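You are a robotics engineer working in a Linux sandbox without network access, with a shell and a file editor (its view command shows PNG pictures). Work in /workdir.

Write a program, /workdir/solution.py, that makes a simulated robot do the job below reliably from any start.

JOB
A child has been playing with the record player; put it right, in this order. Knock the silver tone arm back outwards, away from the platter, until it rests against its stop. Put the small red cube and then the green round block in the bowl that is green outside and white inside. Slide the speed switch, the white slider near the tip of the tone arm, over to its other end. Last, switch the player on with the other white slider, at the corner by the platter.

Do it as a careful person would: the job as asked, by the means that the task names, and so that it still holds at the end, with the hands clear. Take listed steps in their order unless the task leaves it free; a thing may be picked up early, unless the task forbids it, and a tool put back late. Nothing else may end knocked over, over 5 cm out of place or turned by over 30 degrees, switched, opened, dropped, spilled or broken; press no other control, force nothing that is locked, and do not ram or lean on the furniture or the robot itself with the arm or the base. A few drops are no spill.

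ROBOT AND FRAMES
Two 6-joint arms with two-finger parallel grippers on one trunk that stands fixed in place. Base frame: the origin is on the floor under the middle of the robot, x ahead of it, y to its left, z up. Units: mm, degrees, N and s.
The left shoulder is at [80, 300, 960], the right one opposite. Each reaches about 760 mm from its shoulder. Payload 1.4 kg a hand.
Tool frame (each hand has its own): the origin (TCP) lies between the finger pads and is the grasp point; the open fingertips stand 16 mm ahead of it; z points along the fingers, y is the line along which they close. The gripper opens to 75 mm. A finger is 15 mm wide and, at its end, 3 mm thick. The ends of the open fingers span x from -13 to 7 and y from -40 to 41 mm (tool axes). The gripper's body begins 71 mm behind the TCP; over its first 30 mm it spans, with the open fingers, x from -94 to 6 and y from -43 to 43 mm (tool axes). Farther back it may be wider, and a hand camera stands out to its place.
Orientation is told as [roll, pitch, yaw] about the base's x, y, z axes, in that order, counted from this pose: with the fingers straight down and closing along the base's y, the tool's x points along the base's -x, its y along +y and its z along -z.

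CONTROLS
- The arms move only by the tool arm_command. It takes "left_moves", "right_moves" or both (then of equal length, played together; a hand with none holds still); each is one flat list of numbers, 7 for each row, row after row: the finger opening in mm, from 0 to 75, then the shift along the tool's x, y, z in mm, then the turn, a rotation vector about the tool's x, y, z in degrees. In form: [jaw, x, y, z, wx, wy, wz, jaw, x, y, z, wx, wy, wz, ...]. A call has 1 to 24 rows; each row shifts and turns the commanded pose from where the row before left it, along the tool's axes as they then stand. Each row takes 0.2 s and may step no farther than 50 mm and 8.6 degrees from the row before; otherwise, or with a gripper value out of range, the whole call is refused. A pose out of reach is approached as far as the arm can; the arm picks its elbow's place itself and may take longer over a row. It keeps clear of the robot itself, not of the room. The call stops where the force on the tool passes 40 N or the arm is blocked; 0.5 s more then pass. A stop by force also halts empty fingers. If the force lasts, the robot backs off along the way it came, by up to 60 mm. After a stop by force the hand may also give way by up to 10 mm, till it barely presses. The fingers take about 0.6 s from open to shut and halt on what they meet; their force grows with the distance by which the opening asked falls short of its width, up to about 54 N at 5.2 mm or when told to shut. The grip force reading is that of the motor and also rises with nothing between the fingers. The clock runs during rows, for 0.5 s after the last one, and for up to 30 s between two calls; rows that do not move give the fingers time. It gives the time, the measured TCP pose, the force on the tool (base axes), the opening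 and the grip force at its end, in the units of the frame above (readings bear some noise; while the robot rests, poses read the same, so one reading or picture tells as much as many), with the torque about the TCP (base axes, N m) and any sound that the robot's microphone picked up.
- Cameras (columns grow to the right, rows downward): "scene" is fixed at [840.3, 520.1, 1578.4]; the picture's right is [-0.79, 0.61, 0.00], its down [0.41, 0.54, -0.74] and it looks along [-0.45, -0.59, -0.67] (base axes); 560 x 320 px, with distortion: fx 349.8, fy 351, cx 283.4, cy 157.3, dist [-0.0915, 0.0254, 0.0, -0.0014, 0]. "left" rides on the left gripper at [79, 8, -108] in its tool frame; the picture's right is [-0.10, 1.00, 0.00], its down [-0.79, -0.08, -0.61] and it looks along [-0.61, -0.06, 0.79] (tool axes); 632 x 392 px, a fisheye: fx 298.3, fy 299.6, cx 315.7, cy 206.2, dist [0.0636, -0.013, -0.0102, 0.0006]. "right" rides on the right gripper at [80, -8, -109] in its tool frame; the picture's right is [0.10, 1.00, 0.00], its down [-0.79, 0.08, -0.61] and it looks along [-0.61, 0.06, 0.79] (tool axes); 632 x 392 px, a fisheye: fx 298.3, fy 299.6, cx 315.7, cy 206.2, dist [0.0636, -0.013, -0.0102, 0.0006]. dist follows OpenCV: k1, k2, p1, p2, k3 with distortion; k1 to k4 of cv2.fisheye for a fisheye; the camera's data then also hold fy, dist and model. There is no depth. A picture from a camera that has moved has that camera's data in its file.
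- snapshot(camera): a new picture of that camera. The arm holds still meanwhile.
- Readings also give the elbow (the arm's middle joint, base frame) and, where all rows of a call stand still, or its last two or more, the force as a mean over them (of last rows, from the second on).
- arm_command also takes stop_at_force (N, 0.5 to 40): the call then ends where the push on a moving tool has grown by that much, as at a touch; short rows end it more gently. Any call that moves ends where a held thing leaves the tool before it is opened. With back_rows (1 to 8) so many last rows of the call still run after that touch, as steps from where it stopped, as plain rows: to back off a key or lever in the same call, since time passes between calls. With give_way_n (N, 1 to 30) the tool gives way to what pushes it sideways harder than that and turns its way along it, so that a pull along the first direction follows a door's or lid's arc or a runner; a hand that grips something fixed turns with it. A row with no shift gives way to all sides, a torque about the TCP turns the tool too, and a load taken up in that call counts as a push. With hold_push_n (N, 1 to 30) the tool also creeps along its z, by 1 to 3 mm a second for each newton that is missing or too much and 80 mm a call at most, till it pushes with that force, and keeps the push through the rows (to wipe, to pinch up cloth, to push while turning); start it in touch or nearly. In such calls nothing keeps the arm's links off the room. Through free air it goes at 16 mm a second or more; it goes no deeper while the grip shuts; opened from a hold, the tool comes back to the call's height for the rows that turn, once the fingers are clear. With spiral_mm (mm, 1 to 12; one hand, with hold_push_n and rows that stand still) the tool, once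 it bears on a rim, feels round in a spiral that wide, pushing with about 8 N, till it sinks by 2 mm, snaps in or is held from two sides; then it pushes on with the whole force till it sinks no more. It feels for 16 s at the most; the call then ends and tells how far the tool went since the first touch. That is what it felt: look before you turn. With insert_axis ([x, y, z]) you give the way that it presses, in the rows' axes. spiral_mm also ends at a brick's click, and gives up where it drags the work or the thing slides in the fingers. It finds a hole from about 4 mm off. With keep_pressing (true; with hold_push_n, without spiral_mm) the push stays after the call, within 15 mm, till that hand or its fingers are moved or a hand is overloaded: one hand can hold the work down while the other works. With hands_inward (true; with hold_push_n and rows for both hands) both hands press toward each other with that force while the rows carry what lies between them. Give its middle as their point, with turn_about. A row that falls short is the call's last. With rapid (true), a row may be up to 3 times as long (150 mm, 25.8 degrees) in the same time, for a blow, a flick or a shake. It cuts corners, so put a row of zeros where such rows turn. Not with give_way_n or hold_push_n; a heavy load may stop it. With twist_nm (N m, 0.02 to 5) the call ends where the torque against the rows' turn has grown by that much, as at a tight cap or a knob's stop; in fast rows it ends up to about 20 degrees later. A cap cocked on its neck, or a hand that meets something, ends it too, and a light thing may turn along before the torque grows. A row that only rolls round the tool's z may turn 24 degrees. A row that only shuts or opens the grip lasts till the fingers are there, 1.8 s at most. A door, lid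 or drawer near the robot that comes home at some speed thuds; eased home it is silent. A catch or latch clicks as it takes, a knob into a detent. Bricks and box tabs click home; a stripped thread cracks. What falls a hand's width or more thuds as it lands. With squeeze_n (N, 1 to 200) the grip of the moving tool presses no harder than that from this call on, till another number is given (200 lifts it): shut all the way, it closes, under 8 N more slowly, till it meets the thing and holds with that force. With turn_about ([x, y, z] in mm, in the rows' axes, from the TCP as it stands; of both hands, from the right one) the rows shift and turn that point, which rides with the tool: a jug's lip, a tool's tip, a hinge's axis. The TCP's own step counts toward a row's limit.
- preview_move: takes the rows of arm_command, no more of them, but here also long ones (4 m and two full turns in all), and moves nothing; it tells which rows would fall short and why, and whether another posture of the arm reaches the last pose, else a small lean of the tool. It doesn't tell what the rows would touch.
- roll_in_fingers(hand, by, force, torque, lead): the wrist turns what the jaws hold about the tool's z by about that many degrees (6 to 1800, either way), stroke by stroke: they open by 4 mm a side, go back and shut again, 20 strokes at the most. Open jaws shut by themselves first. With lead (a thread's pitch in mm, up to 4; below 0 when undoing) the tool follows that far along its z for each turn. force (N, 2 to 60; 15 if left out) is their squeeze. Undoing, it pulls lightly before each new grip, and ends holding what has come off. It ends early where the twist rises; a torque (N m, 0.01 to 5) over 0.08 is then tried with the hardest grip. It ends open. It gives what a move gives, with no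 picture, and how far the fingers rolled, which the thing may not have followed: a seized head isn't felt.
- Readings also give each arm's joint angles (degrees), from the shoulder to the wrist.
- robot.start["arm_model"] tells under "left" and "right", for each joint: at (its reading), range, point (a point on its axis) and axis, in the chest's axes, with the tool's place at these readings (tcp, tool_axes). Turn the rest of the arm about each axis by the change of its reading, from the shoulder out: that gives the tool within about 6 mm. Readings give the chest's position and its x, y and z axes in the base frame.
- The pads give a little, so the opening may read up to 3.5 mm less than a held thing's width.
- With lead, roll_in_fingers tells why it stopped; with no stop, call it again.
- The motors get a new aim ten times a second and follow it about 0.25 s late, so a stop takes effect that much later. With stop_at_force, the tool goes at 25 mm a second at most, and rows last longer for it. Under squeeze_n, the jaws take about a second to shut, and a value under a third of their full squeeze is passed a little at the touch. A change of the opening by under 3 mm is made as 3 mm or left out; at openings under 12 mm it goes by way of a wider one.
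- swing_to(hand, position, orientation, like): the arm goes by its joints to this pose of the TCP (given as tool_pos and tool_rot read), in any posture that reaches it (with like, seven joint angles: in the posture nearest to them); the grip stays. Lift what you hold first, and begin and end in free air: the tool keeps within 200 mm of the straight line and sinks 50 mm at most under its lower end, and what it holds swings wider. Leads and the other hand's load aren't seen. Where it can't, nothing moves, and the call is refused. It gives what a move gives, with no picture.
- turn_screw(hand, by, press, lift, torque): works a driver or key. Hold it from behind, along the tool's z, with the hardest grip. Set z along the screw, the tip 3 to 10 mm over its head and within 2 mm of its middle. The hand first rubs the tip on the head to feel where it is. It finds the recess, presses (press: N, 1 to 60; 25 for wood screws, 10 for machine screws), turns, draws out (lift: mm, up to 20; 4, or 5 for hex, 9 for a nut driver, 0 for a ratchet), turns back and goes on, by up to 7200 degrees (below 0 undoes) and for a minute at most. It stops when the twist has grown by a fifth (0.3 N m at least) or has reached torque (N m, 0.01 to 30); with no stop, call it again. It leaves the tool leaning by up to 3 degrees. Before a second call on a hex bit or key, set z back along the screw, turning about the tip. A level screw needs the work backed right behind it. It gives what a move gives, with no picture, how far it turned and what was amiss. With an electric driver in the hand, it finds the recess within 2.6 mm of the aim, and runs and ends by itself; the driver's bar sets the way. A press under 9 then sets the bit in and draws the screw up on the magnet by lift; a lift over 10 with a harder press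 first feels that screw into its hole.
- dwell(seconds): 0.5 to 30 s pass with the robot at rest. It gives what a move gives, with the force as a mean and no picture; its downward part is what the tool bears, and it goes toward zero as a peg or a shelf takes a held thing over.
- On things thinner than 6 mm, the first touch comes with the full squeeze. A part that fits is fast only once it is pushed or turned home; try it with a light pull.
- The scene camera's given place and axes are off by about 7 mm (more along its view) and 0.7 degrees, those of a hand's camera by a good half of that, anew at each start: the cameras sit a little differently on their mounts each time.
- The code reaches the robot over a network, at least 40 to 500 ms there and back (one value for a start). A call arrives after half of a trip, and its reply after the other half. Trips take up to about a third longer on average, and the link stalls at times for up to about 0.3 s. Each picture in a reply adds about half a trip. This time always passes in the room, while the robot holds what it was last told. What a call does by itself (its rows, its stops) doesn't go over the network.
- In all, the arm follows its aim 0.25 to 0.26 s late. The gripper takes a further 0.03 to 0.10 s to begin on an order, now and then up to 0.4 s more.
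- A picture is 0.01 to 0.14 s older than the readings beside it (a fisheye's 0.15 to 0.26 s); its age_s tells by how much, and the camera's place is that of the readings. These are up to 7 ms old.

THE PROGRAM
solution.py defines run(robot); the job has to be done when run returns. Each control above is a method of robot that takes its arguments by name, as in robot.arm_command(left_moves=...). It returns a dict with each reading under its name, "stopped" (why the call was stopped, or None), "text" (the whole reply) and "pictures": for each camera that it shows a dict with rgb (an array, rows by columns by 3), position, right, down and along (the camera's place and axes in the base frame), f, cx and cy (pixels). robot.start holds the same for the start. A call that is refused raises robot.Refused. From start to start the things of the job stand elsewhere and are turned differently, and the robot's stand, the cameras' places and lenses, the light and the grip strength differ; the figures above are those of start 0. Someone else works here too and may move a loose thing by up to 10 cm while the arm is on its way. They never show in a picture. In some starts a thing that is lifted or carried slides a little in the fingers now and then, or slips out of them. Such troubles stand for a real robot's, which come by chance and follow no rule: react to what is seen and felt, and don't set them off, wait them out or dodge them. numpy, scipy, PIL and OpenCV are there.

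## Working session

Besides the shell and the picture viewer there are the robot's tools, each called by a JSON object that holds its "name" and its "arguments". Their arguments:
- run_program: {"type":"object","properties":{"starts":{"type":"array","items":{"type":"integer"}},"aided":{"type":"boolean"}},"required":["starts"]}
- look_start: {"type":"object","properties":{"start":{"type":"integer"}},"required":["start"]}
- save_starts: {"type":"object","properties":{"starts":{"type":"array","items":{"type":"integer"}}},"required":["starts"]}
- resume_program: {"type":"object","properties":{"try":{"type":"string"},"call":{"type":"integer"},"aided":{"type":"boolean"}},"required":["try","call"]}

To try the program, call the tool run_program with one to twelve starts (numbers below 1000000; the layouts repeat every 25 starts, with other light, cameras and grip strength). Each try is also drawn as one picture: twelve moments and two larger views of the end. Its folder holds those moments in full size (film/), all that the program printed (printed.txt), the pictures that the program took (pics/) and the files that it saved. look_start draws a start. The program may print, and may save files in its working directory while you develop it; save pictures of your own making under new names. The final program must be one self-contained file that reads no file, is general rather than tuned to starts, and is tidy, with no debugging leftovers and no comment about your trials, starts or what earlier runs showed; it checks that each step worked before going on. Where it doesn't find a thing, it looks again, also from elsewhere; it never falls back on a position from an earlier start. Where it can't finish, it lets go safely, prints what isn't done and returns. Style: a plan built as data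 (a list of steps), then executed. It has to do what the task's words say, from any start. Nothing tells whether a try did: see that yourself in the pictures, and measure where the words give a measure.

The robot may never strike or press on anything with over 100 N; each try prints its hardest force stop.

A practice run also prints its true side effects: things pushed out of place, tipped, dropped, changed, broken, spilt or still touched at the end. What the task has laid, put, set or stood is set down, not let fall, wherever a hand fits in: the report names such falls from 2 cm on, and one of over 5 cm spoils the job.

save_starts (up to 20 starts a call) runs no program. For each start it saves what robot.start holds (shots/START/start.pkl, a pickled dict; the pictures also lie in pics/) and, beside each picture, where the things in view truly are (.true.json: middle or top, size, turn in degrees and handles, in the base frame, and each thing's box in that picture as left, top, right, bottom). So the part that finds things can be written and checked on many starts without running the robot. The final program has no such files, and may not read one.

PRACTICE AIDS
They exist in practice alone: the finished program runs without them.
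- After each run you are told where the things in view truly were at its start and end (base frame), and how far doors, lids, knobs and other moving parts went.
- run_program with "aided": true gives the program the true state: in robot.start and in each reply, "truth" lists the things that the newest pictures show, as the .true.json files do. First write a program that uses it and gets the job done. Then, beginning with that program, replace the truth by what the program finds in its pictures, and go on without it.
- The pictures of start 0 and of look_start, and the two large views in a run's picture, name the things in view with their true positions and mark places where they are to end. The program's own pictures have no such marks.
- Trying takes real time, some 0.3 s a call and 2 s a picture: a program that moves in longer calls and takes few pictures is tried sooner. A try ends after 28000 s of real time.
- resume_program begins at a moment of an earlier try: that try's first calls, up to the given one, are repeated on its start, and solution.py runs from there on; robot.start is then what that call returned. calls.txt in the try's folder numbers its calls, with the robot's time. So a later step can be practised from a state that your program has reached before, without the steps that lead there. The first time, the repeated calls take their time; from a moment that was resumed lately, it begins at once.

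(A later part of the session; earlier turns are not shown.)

View /workdir/runs/032_start49011/film.png

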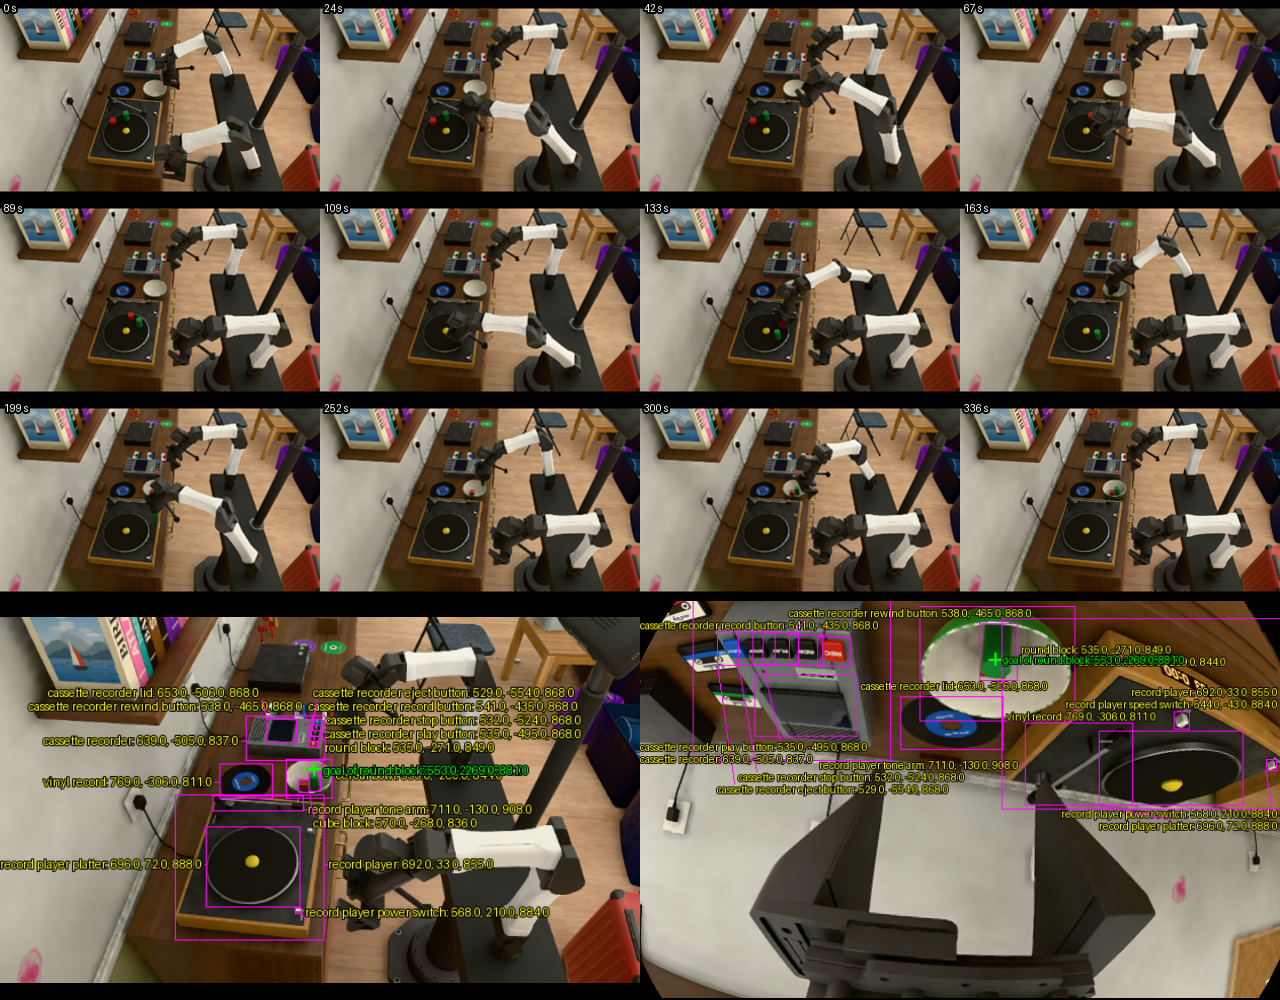

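{"name": "run_program", "arguments": {"starts": [86012,150338,27764,603015,9441,318867,72018,455519,11195,830046,56772,204998]}}

```text
start 86012: the program ran to its end; ended at 378 s after 140 calls; force stops 0; side effects: none; picture: runs/033_start86012/film.png
truly, at the start (base frame, mm): record player tone arm middle [737.0, -17.0, 905.0], turned to 22.0 degrees (shut 0.0, open 47.0); cube block middle [627.0, 71.0, 907.0], turned 81.0 degrees; cereal bowl middle [600.0, -207.0, 841.0], turned 12.0 degrees; round block middle [751.0, 173.0, 922.0], turned 132.0 degrees; record player speed switch middle [556.0, 0.0, 881.0], slid to 16.0 (shut 0.0, open 16.0); record player power switch middle [542.0, 285.0, 881.0], slid to 0.0 (shut 0.0, open 16.0); cassette recorder record button middle [609.0, -372.0, 865.0], slid to -0.0 (shut 0.0, open 3.0); cassette recorder rewind button middle [611.0, -402.0, 865.0], slid to -0.0 (shut 0.0, open 3.0); cassette recorder play button middle [612.0, -432.0, 865.0], slid to -0.0 (shut 0.0, open 3.0); cassette recorder stop button middle [614.0, -462.0, 865.0], slid to -0.0 (shut 0.0, open 3.0); cassette recorder eject button middle [615.0, -492.0, 865.0], slid to -0.0 (shut 0.0, open 3.0); record player platter middle [688.0, 152.0, 884.0], turned to -0.0 degrees (shut 0.0, open 360.0); cassette recorder middle [717.0, -427.0, 834.0], turned -87.0 degrees; record player middle [690.0, 112.0, 852.0], turned -87.0 degrees; cassette recorder lid middle [731.0, -426.0, 865.0], turned to 0.4 degrees (shut 0.0, open 95.0); sideboard tape top drawer middle [685.0, -326.0, 668.0], slid to 0.0 (shut 0.0, open 350.0)
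truly, at the end (base frame, mm): record player tone arm middle [733.0, -46.0, 905.0], turned to 0.0 degrees (shut 0.0, open 47.0); cube block middle [616.0, -204.0, 830.0], turned 99.0 degrees; cereal bowl middle [600.0, -207.0, 841.0], turned 12.0 degrees; round block middle [581.0, -212.0, 845.0], turned 122.0 degrees; record player speed switch middle [555.0, 16.0, 881.0], slid to 0.0 (shut 0.0, open 16.0); record player power switch middle [542.0, 269.0, 881.0], slid to 16.0 (shut 0.0, open 16.0); cassette recorder record button middle [609.0, -372.0, 865.0], slid to -0.0 (shut 0.0, open 3.0); cassette recorder rewind button middle [611.0, -402.0, 865.0], slid to -0.0 (shut 0.0, open 3.0); cassette recorder play button middle [612.0, -432.0, 865.0], slid to -0.0 (shut 0.0, open 3.0); cassette recorder stop button middle [614.0, -462.0, 865.0], slid to -0.0 (shut 0.0, open 3.0); cassette recorder eject button middle [615.0, -492.0, 865.0], slid to -0.0 (shut 0.0, open 3.0); record player platter middle [688.0, 152.0, 884.0], turned to 2680.5 degrees (shut 0.0, open 360.0); cassette recorder lid middle [731.0, -426.0, 865.0], turned to 0.4 degrees (shut 0.0, open 95.0); record player middle [690.0, 112.0, 852.0], turned -87.0 degrees; cassette recorder middle [717.0, -427.0, 834.0], turned -87.0 degrees; cassette middle [586.0, -609.0, 811.0], turned -82.0 degrees
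truly, parts that move: record player tone arm turns from 0 (shut) to 47 (open) degrees: 22 at the start, -0 to 22 on the way, 0 at the end; record player speed switch slides from 0 (shut) to 16 (open) mm: 16 at the start, -0 to 16 on the way, 0 at the end; record player power switch slides from 0 (shut) to 16 (open) mm: 0 at the start, 0 to 16 on the way, 16 at the end; cassette recorder record button slides from 0 (shut) to 3 (open) mm: -0 at the start, -0 to -0 on the way, -0 at the end; cassette recorder rewind button slides from 0 (shut) to 3 (open) mm: -0 at the start, -0 to -0 on the way, -0 at the end; cassette recorder play button slides from 0 (shut) to 3 (open) mm: -0 at the start, -0 to -0 on the way, -0 at the end; cassette recorder stop button slides from 0 (shut) to 3 (open) mm: -0 at the start, -0 to -0 on the way, -0 at the end; cassette recorder eject button slides from 0 (shut) to 3 (open) mm: -0 at the start, -0 to -0 on the way, -0 at the end
Done: knock the tone arm back to its stop.
Done: put the red cube in the bowl.
Done: put the green round block in the bowl.
Done: slide the speed switch to its other end.
Done: switch the player on.

start 150338: the program ran to its end; ended at 326 s after 125 calls; force stops 0; side effects: none; picture: runs/033_start150338/film.png
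truly, at the start (base frame, mm): record player tone arm middle [752.0, 12.0, 889.0], turned to 22.0 degrees (shut 0.0, open 47.0); cube block middle [702.0, 89.0, 890.0], turned 156.0 degrees; cereal bowl middle [588.0, -185.0, 824.0], turned 16.0 degrees; round block middle [690.0, 236.0, 905.0], turned -22.0 degrees; record player speed switch middle [571.0, 29.0, 864.0], slid to 16.0 (shut 0.0, open 16.0); record player power switch middle [558.0, 315.0, 864.0], slid to 0.0 (shut 0.0, open 16.0); cassette recorder record button middle [624.0, -343.0, 848.0], slid to -0.0 (shut 0.0, open 3.0); cassette recorder rewind button middle [625.0, -372.0, 848.0], slid to -0.0 (shut 0.0, open 3.0); cassette recorder play button middle [627.0, -402.0, 848.0], slid to -0.0 (shut 0.0, open 3.0); cassette recorder stop button middle [628.0, -432.0, 848.0], slid to -0.0 (shut 0.0, open 3.0); cassette recorder eject button middle [629.0, -462.0, 848.0], slid to -0.0 (shut 0.0, open 3.0); record player platter middle [704.0, 182.0, 868.0], turned to -0.0 degrees (shut 0.0, open 360.0); record player middle [706.0, 142.0, 835.0], turned -87.0 degrees; cassette recorder middle [731.0, -398.0, 818.0], turned -87.0 degrees; cassette middle [600.0, -579.0, 795.0], turned -82.0 degrees; cassette recorder lid middle [746.0, -397.0, 849.0], turned to 0.4 degrees (shut 0.0, open 95.0)
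truly, at the end (base frame, mm): record player tone arm middle [748.0, -16.0, 889.0], turned to 0.0 degrees (shut 0.0, open 47.0); cube block middle [605.0, -185.0, 814.0], turned 93.0 degrees; cereal bowl middle [589.0, -185.0, 824.0], turned 17.0 degrees; round block middle [575.0, -174.0, 830.0], turned -80.0 degrees; record player speed switch middle [570.0, 45.0, 864.0], slid to 0.0 (shut 0.0, open 16.0); record player power switch middle [558.0, 299.0, 864.0], slid to 16.0 (shut 0.0, open 16.0); cassette recorder record button middle [624.0, -343.0, 848.0], slid to -0.0 (shut 0.0, open 3.0); cassette recorder rewind button middle [625.0, -372.0, 848.0], slid to -0.0 (shut 0.0, open 3.0); cassette recorder play button middle [627.0, -402.0, 848.0], slid to -0.0 (shut 0.0, open 3.0); cassette recorder stop button middle [628.0, -432.0, 848.0], slid to -0.0 (shut 0.0, open 3.0); cassette recorder eject button middle [629.0, -462.0, 848.0], slid to -0.0 (shut 0.0, open 3.0); record player platter middle [704.0, 182.0, 868.0], turned to 2577.2 degrees (shut 0.0, open 360.0); record player middle [706.0, 142.0, 835.0], turned -87.0 degrees; cassette recorder lid middle [746.0, -397.0, 849.0], turned to 0.4 degrees (shut 0.0, open 95.0); cassette recorder middle [731.0, -398.0, 818.0], turned -87.0 degrees; cassette middle [600.0, -579.0, 795.0], turned -82.0 degrees
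truly, parts that move: record player tone arm turns from 0 (shut) to 47 (open) degrees: 22 at the start, -0 to 22 on the way, 0 at the end; record player speed switch slides from 0 (shut) to 16 (open) mm: 16 at the start, -0 to 16 on the way, 0 at the end; record player power switch slides from 0 (shut) to 16 (open) mm: 0 at the start, 0 to 16 on the way, 16 at the end; cassette recorder record button slides from 0 (shut) to 3 (open) mm: -0 at the start, -0 to -0 on the way, -0 at the end; cassette recorder rewind button slides from 0 (shut) to 3 (open) mm: -0 at the start, -0 to -0 on the way, -0 at the end; cassette recorder play button slides from 0 (shut) to 3 (open) mm: -0 at the start, -0 to -0 on the way, -0 at the end; cassette recorder stop button slides from 0 (shut) to 3 (open) mm: -0 at the start, -0 to -0 on the way, -0 at the end; cassette recorder eject button slides from 0 (shut) to 3 (open) mm: -0 at the start, -0 to -0 on the way, -0 at the end
Done: knock the tone arm back to its stop.
Done: put the red cube in the bowl.
Done: put the green round block in the bowl.
Done: slide the speed switch to its other end.
Done: switch the player on.

start 27764: the program ran to its end; ended at 338 s after 131 calls; force stops 0; side effects: none; picture: runs/033_start27764/film.png
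truly, at the start (base frame, mm): record player tone arm middle [751.0, -48.0, 890.0], turned to 22.0 degrees (shut 0.0, open 47.0); cube block middle [700.0, 169.0, 892.0], turned -115.0 degrees; cereal bowl middle [594.0, -255.0, 826.0], turned 96.0 degrees; round block middle [625.0, 155.0, 907.0], turned 81.0 degrees; record player speed switch middle [570.0, -40.0, 866.0], slid to 16.0 (shut 0.0, open 16.0); record player power switch middle [542.0, 244.0, 866.0], slid to 0.0 (shut 0.0, open 16.0); cassette recorder record button middle [642.0, -409.0, 850.0], slid to -0.0 (shut 0.0, open 3.0); cassette recorder rewind button middle [645.0, -439.0, 850.0], slid to -0.0 (shut 0.0, open 3.0); cassette recorder play button middle [648.0, -469.0, 850.0], slid to -0.0 (shut 0.0, open 3.0); cassette recorder eject button middle [654.0, -529.0, 850.0], slid to -0.0 (shut 0.0, open 3.0); record player platter middle [695.0, 119.0, 870.0], turned to -0.0 degrees (shut 0.0, open 360.0); record player middle [699.0, 79.0, 837.0], turned -84.0 degrees; cassette recorder middle [752.0, -458.0, 820.0], turned -84.0 degrees; sideboard tape top drawer middle [715.0, -359.0, 654.0], slid to 0.0 (shut 0.0, open 350.0); cassette recorder lid middle [766.0, -457.0, 851.0], turned to 0.4 degrees (shut 0.0, open 95.0); paper shredder switch middle [568.0, 433.0, 519.0], slid to 0.0 (shut 0.0, open 16.0)
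truly, at the end (base frame, mm): record player tone arm middle [749.0, -77.0, 890.0], turned to 0.0 degrees (shut 0.0, open 47.0); cube block middle [608.0, -252.0, 815.0], turned -82.0 degrees; cereal bowl middle [594.0, -255.0, 826.0], turned 97.0 degrees; round block middle [577.0, -258.0, 832.0], turned 135.0 degrees; record player speed switch middle [568.0, -25.0, 866.0], slid to 0.0 (shut 0.0, open 16.0); record player power switch middle [543.0, 228.0, 866.0], slid to 16.0 (shut 0.0, open 16.0); cassette recorder record button middle [642.0, -409.0, 850.0], slid to -0.0 (shut 0.0, open 3.0); cassette recorder rewind button middle [645.0, -439.0, 850.0], slid to -0.0 (shut 0.0, open 3.0); cassette recorder play button middle [648.0, -469.0, 850.0], slid to -0.0 (shut 0.0, open 3.0); cassette recorder stop button middle [651.0, -499.0, 850.0], slid to -0.0 (shut 0.0, open 3.0); record player platter middle [695.0, 119.0, 870.0], turned to 2655.0 degrees (shut 0.0, open 360.0); cassette recorder eject button middle [654.0, -529.0, 850.0], slid to -0.0 (shut 0.0, open 3.0); record player middle [699.0, 79.0, 837.0], turned -84.0 degrees; cassette recorder lid middle [766.0, -457.0, 851.0], turned to 0.4 degrees (shut 0.0, open 95.0); cassette recorder middle [752.0, -458.0, 820.0], turned -84.0 degrees
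truly, parts that move: record player tone arm turns from 0 (shut) to 47 (open) degrees: 22 at the start, 0 to 22 on the way, 0 at the end; record player speed switch slides from 0 (shut) to 16 (open) mm: 16 at the start, -0 to 16 on the way, 0 at the end; record player power switch slides from 0 (shut) to 16 (open) mm: 0 at the start, 0 to 16 on the way, 16 at the end; cassette recorder record button slides from 0 (shut) to 3 (open) mm: -0 at the start, -0 to -0 on the way, -0 at the end; cassette recorder rewind button slides from 0 (shut) to 3 (open) mm: -0 at the start, -0 to -0 on the way, -0 at the end; cassette recorder play button slides from 0 (shut) to 3 (open) mm: -0 at the start, -0 to -0 on the way, -0 at the end; cassette recorder eject button slides from 0 (shut) to 3 (open) mm: -0 at the start, -0 to -0 on the way, -0 at the end; record player platter turns from 0 (shut) to 360 (open) degrees: -0 at the start, -92.4 to 2655 on the way, 2655 at the end
Done: knock the tone arm back to its stop.
Done: put the red cube in the bowl.
Done: put the green round block in the bowl.
Done: slide the speed switch to its other end.
Done: switch the player on.

start 603015: the program ran to its end; ended at 368 s after 138 calls; force stops 0; side effects: none; picture: runs/033_start603015/film.png
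truly, at the start (base frame, mm): record player tone arm middle [691.0, -143.0, 902.0], turned to 22.0 degrees (shut 0.0, open 47.0); cube block middle [744.0, -11.0, 903.0], turned 168.0 degrees; cereal bowl middle [501.0, -298.0, 837.0], turned 77.0 degrees; round block middle [663.0, 108.0, 918.0], turned 85.0 degrees; record player speed switch middle [515.0, -96.0, 877.0], slid to 16.0 (shut 0.0, open 16.0); record player power switch middle [549.0, 188.0, 877.0], slid to 0.0 (shut 0.0, open 16.0); cassette recorder record button middle [507.0, -472.0, 861.0], slid to -0.0 (shut 0.0, open 3.0); cassette recorder rewind button middle [503.0, -501.0, 861.0], slid to -0.0 (shut 0.0, open 3.0); cassette recorder play button middle [500.0, -531.0, 861.0], slid to -0.0 (shut 0.0, open 3.0); cassette recorder stop button middle [496.0, -561.0, 861.0], slid to -0.0 (shut 0.0, open 3.0); cassette recorder eject button middle [493.0, -591.0, 861.0], slid to -0.0 (shut 0.0, open 3.0); cassette recorder middle [604.0, -543.0, 831.0], turned -97.0 degrees; sideboard tape top drawer middle [589.0, -438.0, 665.0], slid to 0.0 (shut 0.0, open 350.0); cassette recorder lid middle [618.0, -545.0, 862.0], turned to 0.4 degrees (shut 0.0, open 95.0); vinyl record middle [737.0, -348.0, 804.0], turned -67.0 degrees; record player platter middle [671.0, 33.0, 881.0], turned to -0.0 degrees (shut 0.0, open 360.0)
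truly, at the end (base frame, mm): record player tone arm middle [682.0, -170.0, 902.0], turned to 0.0 degrees (shut 0.0, open 47.0); cube block middle [517.0, -299.0, 826.0], turned -5.0 degrees; cereal bowl middle [503.0, -298.0, 837.0], turned 77.0 degrees; round block middle [486.0, -300.0, 841.0], turned -161.0 degrees; record player speed switch middle [517.0, -80.0, 877.0], slid to 0.0 (shut 0.0, open 16.0); record player power switch middle [547.0, 172.0, 877.0], slid to 16.0 (shut 0.0, open 16.0); cassette recorder record button middle [507.0, -472.0, 861.0], slid to -0.0 (shut 0.0, open 3.0); cassette recorder rewind button middle [503.0, -501.0, 861.0], slid to -0.0 (shut 0.0, open 3.0); cassette recorder play button middle [500.0, -531.0, 861.0], slid to -0.0 (shut 0.0, open 3.0); cassette recorder stop button middle [496.0, -561.0, 861.0], slid to -0.0 (shut 0.0, open 3.0); cassette recorder eject button middle [493.0, -591.0, 861.0], slid to -0.0 (shut 0.0, open 3.0); cassette recorder lid middle [618.0, -545.0, 862.0], turned to 0.4 degrees (shut 0.0, open 95.0); cassette recorder middle [604.0, -543.0, 831.0], turned -97.0 degrees; record player platter middle [671.0, 33.0, 881.0], turned to 3085.0 degrees (shut 0.0, open 360.0); vinyl record middle [737.0, -348.0, 804.0], turned -67.0 degrees; record player cue lever middle [787.0, -137.0, 877.0], slid to 0.0 (shut 0.0, open 16.0)
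truly, parts that move: record player tone arm turns from 0 (shut) to 47 (open) degrees: 22 at the start, -0 to 22 on the way, 0 at the end; record player speed switch slides from 0 (shut) to 16 (open) mm: 16 at the start, -0 to 16 on the way, 0 at the end; record player power switch slides from 0 (shut) to 16 (open) mm: 0 at the start, 0 to 16 on the way, 16 at the end; cassette recorder record button slides from 0 (shut) to 3 (open) mm: -0 at the start, -0 to -0 on the way, -0 at the end; cassette recorder rewind button slides from 0 (shut) to 3 (open) mm: -0 at the start, -0 to -0 on the way, -0 at the end; cassette recorder play button slides from 0 (shut) to 3 (open) mm: -0 at the start, -0 to -0 on the way, -0 at the end; cassette recorder stop button slides from 0 (shut) to 3 (open) mm: -0 at the start, -0 to -0 on the way, -0 at the end; cassette recorder eject button slides from 0 (shut) to 3 (open) mm: -0 at the start, -0 to -0 on the way, -0 at the end
Done: knock the tone arm back to its stop.
Done: put the red cube in the bowl.
Done: put the green round block in the bowl.
Done: slide the speed switch to its other end.
Done: switch the player on.

start 9441: the program ran to its end; ended at 315 s after 116 calls; force stops 0; side effects: none; picture: runs/033_start9441/film.png
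truly, at the start (base frame, mm): record player tone arm middle [729.0, -52.0, 902.0], turned to 22.0 degrees (shut 0.0, open 47.0); cube block middle [692.0, 184.0, 904.0], turned -134.0 degrees; cereal bowl middle [581.0, -232.0, 838.0], turned 166.0 degrees; round block middle [653.0, 35.0, 919.0], turned -108.0 degrees; record player speed switch middle [549.0, -25.0, 878.0], slid to 16.0 (shut 0.0, open 16.0); record player power switch middle [551.0, 261.0, 878.0], slid to 0.0 (shut 0.0, open 16.0); cassette recorder record button middle [582.0, -399.0, 862.0], slid to -0.0 (shut 0.0, open 3.0); cassette recorder rewind button middle [582.0, -429.0, 862.0], slid to -0.0 (shut 0.0, open 3.0); cassette recorder play button middle [581.0, -459.0, 862.0], slid to -0.0 (shut 0.0, open 3.0); cassette recorder stop button middle [581.0, -489.0, 862.0], slid to -0.0 (shut 0.0, open 3.0); cassette recorder eject button middle [581.0, -519.0, 862.0], slid to -0.0 (shut 0.0, open 3.0); cassette recorder middle [686.0, -460.0, 832.0], turned -90.0 degrees; cassette recorder lid middle [701.0, -460.0, 863.0], turned to 0.4 degrees (shut 0.0, open 95.0); record player platter middle [690.0, 120.0, 882.0], turned to -0.0 degrees (shut 0.0, open 360.0); sideboard tape top drawer middle [660.0, -357.0, 666.0], slid to 0.0 (shut 0.0, open 350.0); record player middle [690.0, 80.0, 849.0], turned -90.0 degrees
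truly, at the end (base frame, mm): record player tone arm middle [723.0, -80.0, 902.0], turned to 0.0 degrees (shut 0.0, open 47.0); cube block middle [598.0, -231.0, 829.0], turned -84.0 degrees; cereal bowl middle [582.0, -233.0, 838.0], turned 167.0 degrees; round block middle [566.0, -238.0, 842.0], turned -138.0 degrees; record player speed switch middle [549.0, -9.0, 878.0], slid to 0.0 (shut 0.0, open 16.0); record player power switch middle [551.0, 245.0, 878.0], slid to 16.0 (shut 0.0, open 16.0); cassette recorder record button middle [582.0, -399.0, 862.0], slid to -0.0 (shut 0.0, open 3.0); cassette recorder rewind button middle [582.0, -429.0, 862.0], slid to -0.0 (shut 0.0, open 3.0); cassette recorder play button middle [581.0, -459.0, 862.0], slid to -0.0 (shut 0.0, open 3.0); cassette recorder stop button middle [581.0, -489.0, 862.0], slid to -0.0 (shut 0.0, open 3.0); cassette recorder eject button middle [581.0, -519.0, 862.0], slid to -0.0 (shut 0.0, open 3.0); record player platter middle [690.0, 120.0, 882.0], turned to 2837.5 degrees (shut 0.0, open 360.0); cassette recorder lid middle [701.0, -460.0, 863.0], turned to 0.4 degrees (shut 0.0, open 95.0); cassette recorder middle [686.0, -460.0, 832.0], turned -90.0 degrees; record player middle [690.0, 80.0, 849.0], turned -90.0 degrees; cassette middle [545.0, -634.0, 809.0], turned -85.0 degrees
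truly, parts that move: record player tone arm turns from 0 (shut) to 47 (open) degrees: 22 at the start, -0 to 22 on the way, 0 at the end; record player speed switch slides from 0 (shut) to 16 (open) mm: 16 at the start, -0 to 16 on the way, 0 at the end; record player power switch slides from 0 (shut) to 16 (open) mm: 0 at the start, 0 to 16 on the way, 16 at the end; cassette recorder record button slides from 0 (shut) to 3 (open) mm: -0 at the start, -0 to -0 on the way, -0 at the end; cassette recorder rewind button slides from 0 (shut) to 3 (open) mm: -0 at the start, -0 to -0 on the way, -0 at the end; cassette recorder play button slides from 0 (shut) to 3 (open) mm: -0 at the start, -0 to -0 on the way, -0 at the end; cassette recorder stop button slides from 0 (shut) to 3 (open) mm: -0 at the start, -0 to -0 on the way, -0 at the end; cassette recorder eject button slides from 0 (shut) to 3 (open) mm: -0 at the start, -0 to -0 on the way, -0 at the end
Done: knock the tone arm back to its stop.
Done: put the red cube in the bowl.
Done: put the green round block in the bowl.
Done: slide the speed switch to its other end.
Done: switch the player on.

start 318867: the program ran to its end; ended at 308 s after 116 calls; force stops 0; side effects: none; picture: runs/033_start318867/film.png
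truly, at the start (base frame, mm): record player tone arm middle [740.0, -83.0, 907.0], turned to 22.0 degrees (shut 0.0, open 47.0); cube block middle [690.0, 131.0, 909.0], turned 44.0 degrees; cereal bowl middle [555.0, -282.0, 843.0], turned 174.0 degrees; round block middle [706.0, 187.0, 924.0], turned 131.0 degrees; record player speed switch middle [560.0, -53.0, 883.0], slid to 16.0 (shut 0.0, open 16.0); record player power switch middle [567.0, 233.0, 883.0], slid to 0.0 (shut 0.0, open 16.0); cassette recorder record button middle [587.0, -427.0, 867.0], slid to -0.0 (shut 0.0, open 3.0); cassette recorder rewind button middle [586.0, -457.0, 867.0], slid to -0.0 (shut 0.0, open 3.0); cassette recorder stop button middle [585.0, -517.0, 867.0], slid to -0.0 (shut 0.0, open 3.0); cassette recorder eject button middle [584.0, -547.0, 867.0], slid to -0.0 (shut 0.0, open 3.0); cassette recorder middle [690.0, -490.0, 836.0], turned -91.0 degrees; sideboard tape top drawer middle [666.0, -386.0, 670.0], slid to 0.0 (shut 0.0, open 350.0); cassette recorder lid middle [704.0, -490.0, 867.0], turned to 0.4 degrees (shut 0.0, open 95.0); record player platter middle [704.0, 90.0, 886.0], turned to -0.0 degrees (shut 0.0, open 360.0); record player middle [703.0, 50.0, 854.0], turned -91.0 degrees; cassette middle [546.0, -661.0, 813.0], turned -86.0 degrees
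truly, at the end (base frame, mm): record player tone arm middle [733.0, -111.0, 907.0], turned to 0.0 degrees (shut 0.0, open 47.0); cube block middle [570.0, -282.0, 832.0], turned 12.0 degrees; cereal bowl middle [555.0, -282.0, 843.0], turned 174.0 degrees; round block middle [538.0, -282.0, 849.0], turned 87.0 degrees; record player speed switch middle [561.0, -37.0, 883.0], slid to 0.0 (shut 0.0, open 16.0); record player power switch middle [567.0, 217.0, 883.0], slid to 16.0 (shut 0.0, open 16.0); cassette recorder record button middle [587.0, -427.0, 867.0], slid to -0.0 (shut 0.0, open 3.0); cassette recorder rewind button middle [586.0, -457.0, 867.0], slid to -0.0 (shut 0.0, open 3.0); cassette recorder play button middle [585.0, -487.0, 867.0], slid to -0.0 (shut 0.0, open 3.0); cassette recorder stop button middle [585.0, -517.0, 867.0], slid to -0.0 (shut 0.0, open 3.0); cassette recorder eject button middle [584.0, -547.0, 867.0], slid to -0.0 (shut 0.0, open 3.0); record player platter middle [704.0, 90.0, 886.0], turned to 2909.2 degrees (shut 0.0, open 360.0); cassette recorder lid middle [704.0, -490.0, 867.0], turned to 0.4 degrees (shut 0.0, open 95.0); cassette recorder middle [690.0, -490.0, 836.0], turned -91.0 degrees; record player middle [703.0, 50.0, 854.0], turned -91.0 degrees; vinyl record middle [805.0, -282.0, 810.0], turned -61.0 degrees
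truly, parts that move: record player tone arm turns from 0 (shut) to 47 (open) degrees: 22 at the start, -0 to 22 on the way, 0 at the end; record player speed switch slides from 0 (shut) to 16 (open) mm: 16 at the start, -0 to 16 on the way, 0 at the end; record player power switch slides from 0 (shut) to 16 (open) mm: 0 at the start, 0 to 16 on the way, 16 at the end; cassette recorder record button slides from 0 (shut) to 3 (open) mm: -0 at the start, -0 to -0 on the way, -0 at the end; cassette recorder rewind button slides from 0 (shut) to 3 (open) mm: -0 at the start, -0 to -0 on the way, -0 at the end; cassette recorder stop button slides from 0 (shut) to 3 (open) mm: -0 at the start, -0 to -0 on the way, -0 at the end; cassette recorder eject button slides from 0 (shut) to 3 (open) mm: -0 at the start, -0 to -0 on the way, -0 at the end; sideboard tape top drawer slides from 0 (shut) to 350 (open) mm: 0 at the start, 0 to 0 on the way, 0 at the end
Done: knock the tone arm back to its stop.
Done: put the red cube in the bowl.
Done: put the green round block in the bowl.
Done: slide the speed switch to its other end.
Done: switch the player on.

start 72018: the program ran to its end; ended at 396 s after 155 calls; force stops 0; side effects: none; picture: runs/033_start72018/film.png
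truly, at the start (base frame, mm): record player tone arm middle [786.0, -55.0, 906.0], turned to 22.0 degrees (shut 0.0, open 47.0); cube block middle [787.0, 67.0, 908.0], turned -176.0 degrees; cereal bowl middle [629.0, -243.0, 842.0], turned -83.0 degrees; round block middle [740.0, 161.0, 923.0], turned -30.0 degrees; record player speed switch middle [608.0, -19.0, 882.0], slid to 16.0 (shut 0.0, open 16.0); record player power switch middle [625.0, 267.0, 882.0], slid to 0.0 (shut 0.0, open 16.0); cassette recorder record button middle [621.0, -394.0, 866.0], slid to -0.0 (shut 0.0, open 3.0); cassette recorder rewind button middle [619.0, -424.0, 866.0], slid to -0.0 (shut 0.0, open 3.0); cassette recorder play button middle [617.0, -454.0, 866.0], slid to -0.0 (shut 0.0, open 3.0); cassette recorder stop button middle [615.0, -484.0, 866.0], slid to -0.0 (shut 0.0, open 3.0); cassette recorder eject button middle [614.0, -514.0, 866.0], slid to -0.0 (shut 0.0, open 3.0); cassette recorder middle [722.0, -460.0, 835.0], turned -93.0 degrees; cassette recorder lid middle [736.0, -461.0, 866.0], turned to 0.4 degrees (shut 0.0, open 95.0); cassette middle [572.0, -627.0, 812.0], turned -88.0 degrees; sideboard tape top drawer middle [701.0, -356.0, 669.0], slid to 0.0 (shut 0.0, open 350.0); record player platter middle [756.0, 119.0, 885.0], turned to -0.0 degrees (shut 0.0, open 360.0)
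truly, at the end (base frame, mm): record player tone arm middle [779.0, -83.0, 906.0], turned to 0.0 degrees (shut 0.0, open 47.0); cube block middle [645.0, -242.0, 831.0], turned 6.0 degrees; cereal bowl middle [629.0, -243.0, 842.0], turned -83.0 degrees; round block middle [614.0, -246.0, 846.0], turned -57.0 degrees; record player speed switch middle [609.0, -3.0, 882.0], slid to 0.0 (shut 0.0, open 16.0); record player power switch middle [624.0, 251.0, 882.0], slid to 16.0 (shut 0.0, open 16.0); cassette recorder record button middle [621.0, -394.0, 866.0], slid to -0.0 (shut 0.0, open 3.0); cassette recorder rewind button middle [619.0, -424.0, 866.0], slid to -0.0 (shut 0.0, open 3.0); cassette recorder play button middle [617.0, -454.0, 866.0], slid to -0.0 (shut 0.0, open 3.0); cassette recorder stop button middle [615.0, -484.0, 866.0], slid to -0.0 (shut 0.0, open 3.0); cassette recorder eject button middle [614.0, -514.0, 866.0], slid to -0.0 (shut 0.0, open 3.0); cassette recorder lid middle [736.0, -461.0, 866.0], turned to 0.4 degrees (shut 0.0, open 95.0); cassette recorder middle [722.0, -460.0, 835.0], turned -93.0 degrees; record player platter middle [756.0, 119.0, 885.0], turned to 2787.1 degrees (shut 0.0, open 360.0); cassette middle [572.0, -627.0, 812.0], turned -88.0 degrees; record player middle [754.0, 79.0, 853.0], turned -93.0 degrees
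truly, parts that move: record player tone arm turns from 0 (shut) to 47 (open) degrees: 22 at the start, -0 to 22 on the way, 0 at the end; record player speed switch slides from 0 (shut) to 16 (open) mm: 16 at the start, -0 to 16 on the way, 0 at the end; record player power switch slides from 0 (shut) to 16 (open) mm: 0 at the start, 0 to 16 on the way, 16 at the end; cassette recorder record button slides from 0 (shut) to 3 (open) mm: -0 at the start, -0 to -0 on the way, -0 at the end; cassette recorder rewind button slides from 0 (shut) to 3 (open) mm: -0 at the start, -0 to -0 on the way, -0 at the end; cassette recorder play button slides from 0 (shut) to 3 (open) mm: -0 at the start, -0 to -0 on the way, -0 at the end; cassette recorder stop button slides from 0 (shut) to 3 (open) mm: -0 at the start, -0 to -0 on the way, -0 at the end; cassette recorder eject button slides from 0 (shut) to 3 (open) mm: -0 at the start, -0 to -0 on the way, -0 at the end
Done: knock the tone arm back to its stop.
Done: put the red cube in the bowl.
Done: put the green round block in the bowl.
Done: slide the speed switch to its other end.
Done: switch the player on.

start 455519: the program ran to its end; ended at 348 s after 134 calls; force stops 0; side effects: none; picture: runs/033_start455519/film.png
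truly, at the start (base frame, mm): record player tone arm middle [733.0, -46.0, 892.0], turned to 22.0 degrees (shut 0.0, open 47.0); cube block middle [741.0, 65.0, 893.0], turned -127.0 degrees; cereal bowl middle [577.0, -251.0, 827.0], turned -86.0 degrees; round block middle [769.0, 141.0, 908.0], turned -25.0 degrees; record player speed switch middle [554.0, -14.0, 867.0], slid to 16.0 (shut 0.0, open 16.0); record player power switch middle [565.0, 272.0, 867.0], slid to 0.0 (shut 0.0, open 16.0); cassette recorder record button middle [576.0, -389.0, 851.0], slid to -0.0 (shut 0.0, open 3.0); cassette recorder rewind button middle [575.0, -419.0, 851.0], slid to -0.0 (shut 0.0, open 3.0); cassette recorder play button middle [574.0, -449.0, 851.0], slid to -0.0 (shut 0.0, open 3.0); cassette recorder stop button middle [573.0, -479.0, 851.0], slid to -0.0 (shut 0.0, open 3.0); cassette recorder eject button middle [572.0, -509.0, 851.0], slid to -0.0 (shut 0.0, open 3.0); cassette recorder middle [679.0, -453.0, 821.0], turned -92.0 degrees; cassette recorder lid middle [693.0, -453.0, 852.0], turned to 0.4 degrees (shut 0.0, open 95.0); record player platter middle [700.0, 127.0, 871.0], turned to -0.0 degrees (shut 0.0, open 360.0); sideboard tape top drawer middle [656.0, -349.0, 655.0], slid to 0.0 (shut 0.0, open 350.0); cassette middle [533.0, -623.0, 798.0], turned -87.0 degrees
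truly, at the end (base frame, mm): record player tone arm middle [727.0, -74.0, 892.0], turned to 0.0 degrees (shut 0.0, open 47.0); cube block middle [596.0, -251.0, 819.0], turned 92.0 degrees; cereal bowl middle [579.0, -252.0, 827.0], turned -84.0 degrees; round block middle [564.0, -255.0, 831.0], turned -174.0 degrees; record player speed switch middle [555.0, 2.0, 867.0], slid to 0.0 (shut 0.0, open 16.0); record player power switch middle [564.0, 256.0, 867.0], slid to 16.0 (shut 0.0, open 16.0); cassette recorder record button middle [576.0, -389.0, 851.0], slid to -0.0 (shut 0.0, open 3.0); cassette recorder rewind button middle [575.0, -419.0, 851.0], slid to -0.0 (shut 0.0, open 3.0); cassette recorder play button middle [574.0, -449.0, 851.0], slid to -0.0 (shut 0.0, open 3.0); cassette recorder stop button middle [573.0, -479.0, 851.0], slid to -0.0 (shut 0.0, open 3.0); cassette recorder eject button middle [572.0, -509.0, 851.0], slid to -0.0 (shut 0.0, open 3.0); cassette recorder lid middle [693.0, -453.0, 852.0], turned to 0.4 degrees (shut 0.0, open 95.0); cassette recorder middle [679.0, -453.0, 821.0], turned -92.0 degrees; record player platter middle [700.0, 127.0, 871.0], turned to 2749.0 degrees (shut 0.0, open 360.0); record player middle [698.0, 87.0, 838.0], turned -92.0 degrees; cassette middle [533.0, -623.0, 798.0], turned -87.0 degrees
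truly, parts that move: record player tone arm turns from 0 (shut) to 47 (open) degrees: 22 at the start, -0 to 22 on the way, 0 at the end; record player speed switch slides from 0 (shut) to 16 (open) mm: 16 at the start, -0 to 16 on the way, 0 at the end; record player power switch slides from 0 (shut) to 16 (open) mm: 0 at the start, 0 to 16 on the way, 16 at the end; cassette recorder record button slides from 0 (shut) to 3 (open) mm: -0 at the start, -0 to -0 on the way, -0 at the end; cassette recorder rewind button slides from 0 (shut) to 3 (open) mm: -0 at the start, -0 to -0 on the way, -0 at the end; cassette recorder play button slides from 0 (shut) to 3 (open) mm: -0 at the start, -0 to -0 on the way, -0 at the end; cassette recorder stop button slides from 0 (shut) to 3 (open) mm: -0 at the start, -0 to -0 on the way, -0 at the end; cassette recorder eject button slides from 0 (shut) to 3 (open) mm: -0 at the start, -0 to -0 on the way, -0 at the end
Done: knock the tone arm back to its stop.
Done: put the red cube in the bowl.
Done: put the green round block in the bowl.
Done: slide the speed switch to its other end.
Done: switch the player on.

start 11195: the program ran to its end; ended at 379 s after 128 calls; force stops 0; side effects: none; picture: runs/033_start11195/film.png
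truly, at the start (base frame, mm): record player tone arm middle [731.0, -10.0, 901.0], turned to 22.0 degrees (shut 0.0, open 47.0); cube block middle [726.0, 135.0, 903.0], turned -175.0 degrees; cereal bowl middle [564.0, -194.0, 837.0], turned -1.0 degrees; round block middle [713.0, 216.0, 918.0], turned 34.0 degrees; record player speed switch middle [551.0, 17.0, 877.0], slid to 16.0 (shut 0.0, open 16.0); cassette recorder record button middle [584.0, -357.0, 861.0], slid to -0.0 (shut 0.0, open 3.0); cassette recorder rewind button middle [584.0, -387.0, 861.0], slid to -0.0 (shut 0.0, open 3.0); cassette recorder play button middle [583.0, -417.0, 861.0], slid to -0.0 (shut 0.0, open 3.0); cassette recorder middle [688.0, -418.0, 831.0], turned -90.0 degrees; record player platter middle [692.0, 162.0, 881.0], turned to -0.0 degrees (shut 0.0, open 360.0); cassette recorder lid middle [703.0, -418.0, 862.0], turned to 0.4 degrees (shut 0.0, open 95.0); cassette middle [547.0, -592.0, 808.0], turned -85.0 degrees; sideboard tape top drawer middle [662.0, -315.0, 664.0], slid to 0.0 (shut 0.0, open 350.0); record player middle [692.0, 122.0, 848.0], turned -90.0 degrees; cassette middle [657.0, -593.0, 808.0], turned -85.0 degrees; vinyl record middle [800.0, -208.0, 804.0], turned -60.0 degrees
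truly, at the end (base frame, mm): record player tone arm middle [725.0, -38.0, 901.0], turned to 0.0 degrees (shut 0.0, open 47.0); cube block middle [580.0, -191.0, 826.0], turned 100.0 degrees; cereal bowl middle [564.0, -194.0, 837.0], turned -1.0 degrees; round block middle [549.0, -185.0, 843.0], turned -159.0 degrees; record player speed switch middle [551.0, 33.0, 877.0], slid to 0.0 (shut 0.0, open 16.0); record player power switch middle [553.0, 287.0, 877.0], slid to 16.0 (shut 0.0, open 16.0); cassette recorder record button middle [584.0, -357.0, 861.0], slid to -0.0 (shut 0.0, open 3.0); cassette recorder rewind button middle [584.0, -387.0, 861.0], slid to -0.0 (shut 0.0, open 3.0); cassette recorder play button middle [583.0, -417.0, 861.0], slid to -0.0 (shut 0.0, open 3.0); cassette recorder stop button middle [583.0, -447.0, 861.0], slid to -0.0 (shut 0.0, open 3.0); cassette recorder eject button middle [583.0, -477.0, 861.0], slid to -0.0 (shut 0.0, open 3.0); record player platter middle [692.0, 162.0, 881.0], turned to 3213.0 degrees (shut 0.0, open 360.0); cassette recorder lid middle [703.0, -418.0, 862.0], turned to 0.4 degrees (shut 0.0, open 95.0); cassette recorder middle [688.0, -418.0, 831.0], turned -90.0 degrees; record player middle [692.0, 122.0, 848.0], turned -90.0 degrees; cassette middle [547.0, -592.0, 808.0], turned -85.0 degrees
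truly, parts that move: record player tone arm turns from 0 (shut) to 47 (open) degrees: 22 at the start, -0 to 22 on the way, 0 at the end; record player speed switch slides from 0 (shut) to 16 (open) mm: 16 at the start, -0 to 16 on the way, 0 at the end; cassette recorder record button slides from 0 (shut) to 3 (open) mm: -0 at the start, -0 to -0 on the way, -0 at the end; cassette recorder rewind button slides from 0 (shut) to 3 (open) mm: -0 at the start, -0 to -0 on the way, -0 at the end; cassette recorder play button slides from 0 (shut) to 3 (open) mm: -0 at the start, -0 to -0 on the way, -0 at the end; record player platter turns from 0 (shut) to 360 (open) degrees: -0 at the start, -0.6 to 3213 on the way, 3213 at the end; cassette recorder lid turns from 0 (shut) to 95 (open) degrees: 0.4 at the start, 0.4 to 0.4 on the way, 0.4 at the end; sideboard tape top drawer slides from 0 (shut) to 350 (open) mm: 0 at the start, 0 to 0 on the way, 0 at the end
Done: knock the tone arm back to its stop.
Done: put the red cube in the bowl.
Done: put the green round block in the bowl.
Done: slide the speed switch to its other end.
Done: switch the player on.

start 830046: the program ran to its end; ended at 269 s after 107 calls; force stops 0; side effects: none; picture: runs/033_start830046/film.png
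truly, at the start (base frame, mm): record player tone arm middle [707.0, -44.0, 902.0], turned to 22.0 degrees (shut 0.0, open 47.0); cube block middle [623.0, 62.0, 904.0], turned -86.0 degrees; cereal bowl middle [561.0, -235.0, 838.0], turned -83.0 degrees; round block middle [587.0, 176.0, 919.0], turned -133.0 degrees; record player speed switch middle [527.0, -19.0, 878.0], slid to 16.0 (shut 0.0, open 16.0); record player power switch middle [526.0, 267.0, 878.0], slid to 0.0 (shut 0.0, open 16.0); cassette recorder record button middle [563.0, -393.0, 862.0], slid to -0.0 (shut 0.0, open 3.0); cassette recorder rewind button middle [563.0, -423.0, 862.0], slid to -0.0 (shut 0.0, open 3.0); cassette recorder play button middle [563.0, -453.0, 862.0], slid to -0.0 (shut 0.0, open 3.0); cassette recorder stop button middle [563.0, -483.0, 862.0], slid to -0.0 (shut 0.0, open 3.0); cassette recorder eject button middle [563.0, -513.0, 862.0], slid to -0.0 (shut 0.0, open 3.0); cassette recorder middle [668.0, -453.0, 831.0], turned -90.0 degrees; record player platter middle [666.0, 127.0, 882.0], turned to -0.0 degrees (shut 0.0, open 360.0); cassette recorder lid middle [682.0, -452.0, 862.0], turned to 0.4 degrees (shut 0.0, open 95.0); sideboard tape top drawer middle [641.0, -350.0, 665.0], slid to 0.0 (shut 0.0, open 350.0); record player middle [666.0, 87.0, 849.0], turned -90.0 degrees
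truly, at the end (base frame, mm): record player tone arm middle [701.0, -73.0, 902.0], turned to 0.0 degrees (shut 0.0, open 47.0); cube block middle [577.0, -232.0, 829.0], turned -162.0 degrees; cereal bowl middle [561.0, -235.0, 838.0], turned -83.0 degrees; round block middle [545.0, -238.0, 843.0], turned -179.0 degrees; record player speed switch middle [527.0, -3.0, 878.0], slid to 0.0 (shut 0.0, open 16.0); record player power switch middle [526.0, 251.0, 878.0], slid to 16.0 (shut 0.0, open 16.0); cassette recorder record button middle [563.0, -393.0, 862.0], slid to -0.0 (shut 0.0, open 3.0); cassette recorder rewind button middle [563.0, -423.0, 862.0], slid to -0.0 (shut 0.0, open 3.0); cassette recorder play button middle [563.0, -453.0, 862.0], slid to -0.0 (shut 0.0, open 3.0); cassette recorder stop button middle [563.0, -483.0, 862.0], slid to -0.0 (shut 0.0, open 3.0); cassette recorder eject button middle [563.0, -513.0, 862.0], slid to -0.0 (shut 0.0, open 3.0); record player platter middle [666.0, 127.0, 882.0], turned to 2694.9 degrees (shut 0.0, open 360.0); cassette recorder lid middle [682.0, -452.0, 862.0], turned to 0.4 degrees (shut 0.0, open 95.0); cassette recorder middle [668.0, -453.0, 831.0], turned -90.0 degrees; record player middle [666.0, 87.0, 849.0], turned -90.0 degrees; cassette middle [529.0, -628.0, 808.0], turned -84.0 degrees
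truly, parts that move: record player tone arm turns from 0 (shut) to 47 (open) degrees: 22 at the start, -0 to 22 on the way, 0 at the end; record player speed switch slides from 0 (shut) to 16 (open) mm: 16 at the start, -0 to 16 on the way, 0 at the end; record player power switch slides from 0 (shut) to 16 (open) mm: 0 at the start, 0 to 16 on the way, 16 at the end; cassette recorder record button slides from 0 (shut) to 3 (open) mm: -0 at the start, -0 to -0 on the way, -0 at the end; cassette recorder rewind button slides from 0 (shut) to 3 (open) mm: -0 at the start, -0 to -0 on the way, -0 at the end; cassette recorder play button slides from 0 (shut) to 3 (open) mm: -0 at the start, -0 to -0 on the way, -0 at the end; cassette recorder stop button slides from 0 (shut) to 3 (open) mm: -0 at the start, -0 to -0 on the way, -0 at the end; cassette recorder eject button slides from 0 (shut) to 3 (open) mm: -0 at the start, -0 to -0 on the way, -0 at the end
Done: knock the tone arm back to its stop.
Done: put the red cube in the bowl.
Done: put the green round block in the bowl.
Done: slide the speed switch to its other end.
Done: switch the player on.

start 56772: the program ran to its end; ended at 385 s after 139 calls; force stops 0; side effects: none; picture: runs/033_start56772/film.png
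truly, at the start (base frame, mm): record player tone arm middle [724.0, -106.0, 903.0], turned to 22.0 degrees (shut 0.0, open 47.0); cube block middle [696.0, 20.0, 904.0], turned -172.0 degrees; cereal bowl middle [530.0, -290.0, 838.0], turned 98.0 degrees; round block middle [637.0, 100.0, 919.0], turned -7.0 degrees; record player speed switch middle [547.0, -66.0, 878.0], slid to 16.0 (shut 0.0, open 16.0); record player power switch middle [569.0, 219.0, 878.0], slid to 0.0 (shut 0.0, open 16.0); cassette recorder record button middle [553.0, -442.0, 862.0], slid to -0.0 (shut 0.0, open 3.0); cassette recorder rewind button middle [551.0, -471.0, 862.0], slid to -0.0 (shut 0.0, open 3.0); cassette recorder play button middle [549.0, -501.0, 862.0], slid to -0.0 (shut 0.0, open 3.0); cassette recorder stop button middle [546.0, -531.0, 862.0], slid to -0.0 (shut 0.0, open 3.0); cassette recorder eject button middle [544.0, -561.0, 862.0], slid to -0.0 (shut 0.0, open 3.0); cassette recorder middle [653.0, -509.0, 832.0], turned -94.0 degrees; sideboard tape top drawer middle [635.0, -405.0, 666.0], slid to 0.0 (shut 0.0, open 350.0); cassette recorder lid middle [667.0, -511.0, 863.0], turned to 0.4 degrees (shut 0.0, open 95.0); record player platter middle [698.0, 69.0, 882.0], turned to -0.0 degrees (shut 0.0, open 360.0); vinyl record middle [779.0, -308.0, 805.0], turned -64.0 degrees
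truly, at the end (base frame, mm): record player tone arm middle [717.0, -133.0, 903.0], turned to 0.0 degrees (shut 0.0, open 47.0); cube block middle [545.0, -292.0, 827.0], turned 1.0 degrees; cereal bowl middle [530.0, -290.0, 838.0], turned 98.0 degrees; round block middle [510.0, -290.0, 842.0], turned -118.0 degrees; record player speed switch middle [548.0, -50.0, 878.0], slid to 0.0 (shut 0.0, open 16.0); record player power switch middle [568.0, 203.0, 878.0], slid to 16.0 (shut 0.0, open 16.0); cassette recorder record button middle [553.0, -442.0, 862.0], slid to -0.0 (shut 0.0, open 3.0); cassette recorder rewind button middle [551.0, -471.0, 862.0], slid to -0.0 (shut 0.0, open 3.0); cassette recorder play button middle [549.0, -501.0, 862.0], slid to -0.0 (shut 0.0, open 3.0); cassette recorder stop button middle [546.0, -531.0, 862.0], slid to -0.0 (shut 0.0, open 3.0); cassette recorder eject button middle [544.0, -561.0, 862.0], slid to -0.0 (shut 0.0, open 3.0); cassette recorder lid middle [667.0, -511.0, 863.0], turned to 0.4 degrees (shut 0.0, open 95.0); cassette recorder middle [653.0, -509.0, 832.0], turned -94.0 degrees; record player platter middle [698.0, 69.0, 882.0], turned to 3168.8 degrees (shut 0.0, open 360.0); vinyl record middle [779.0, -308.0, 805.0], turned -64.0 degrees; record player middle [695.0, 29.0, 849.0], turned -94.0 degrees
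truly, parts that move: record player tone arm turns from 0 (shut) to 47 (open) degrees: 22 at the start, -0 to 22 on the way, 0 at the end; record player speed switch slides from 0 (shut) to 16 (open) mm: 16 at the start, -0 to 16 on the way, 0 at the end; record player power switch slides from 0 (shut) to 16 (open) mm: 0 at the start, 0 to 16 on the way, 16 at the end; cassette recorder record button slides from 0 (shut) to 3 (open) mm: -0 at the start, -0 to -0 on the way, -0 at the end; cassette recorder rewind button slides from 0 (shut) to 3 (open) mm: -0 at the start, -0 to -0 on the way, -0 at the end; cassette recorder play button slides from 0 (shut) to 3 (open) mm: -0 at the start, -0 to -0 on the way, -0 at the end; cassette recorder stop button slides from 0 (shut) to 3 (open) mm: -0 at the start, -0 to -0 on the way, -0 at the end; cassette recorder eject button slides from 0 (shut) to 3 (open) mm: -0 at the start, -0 to -0 on the way, -0 at the end
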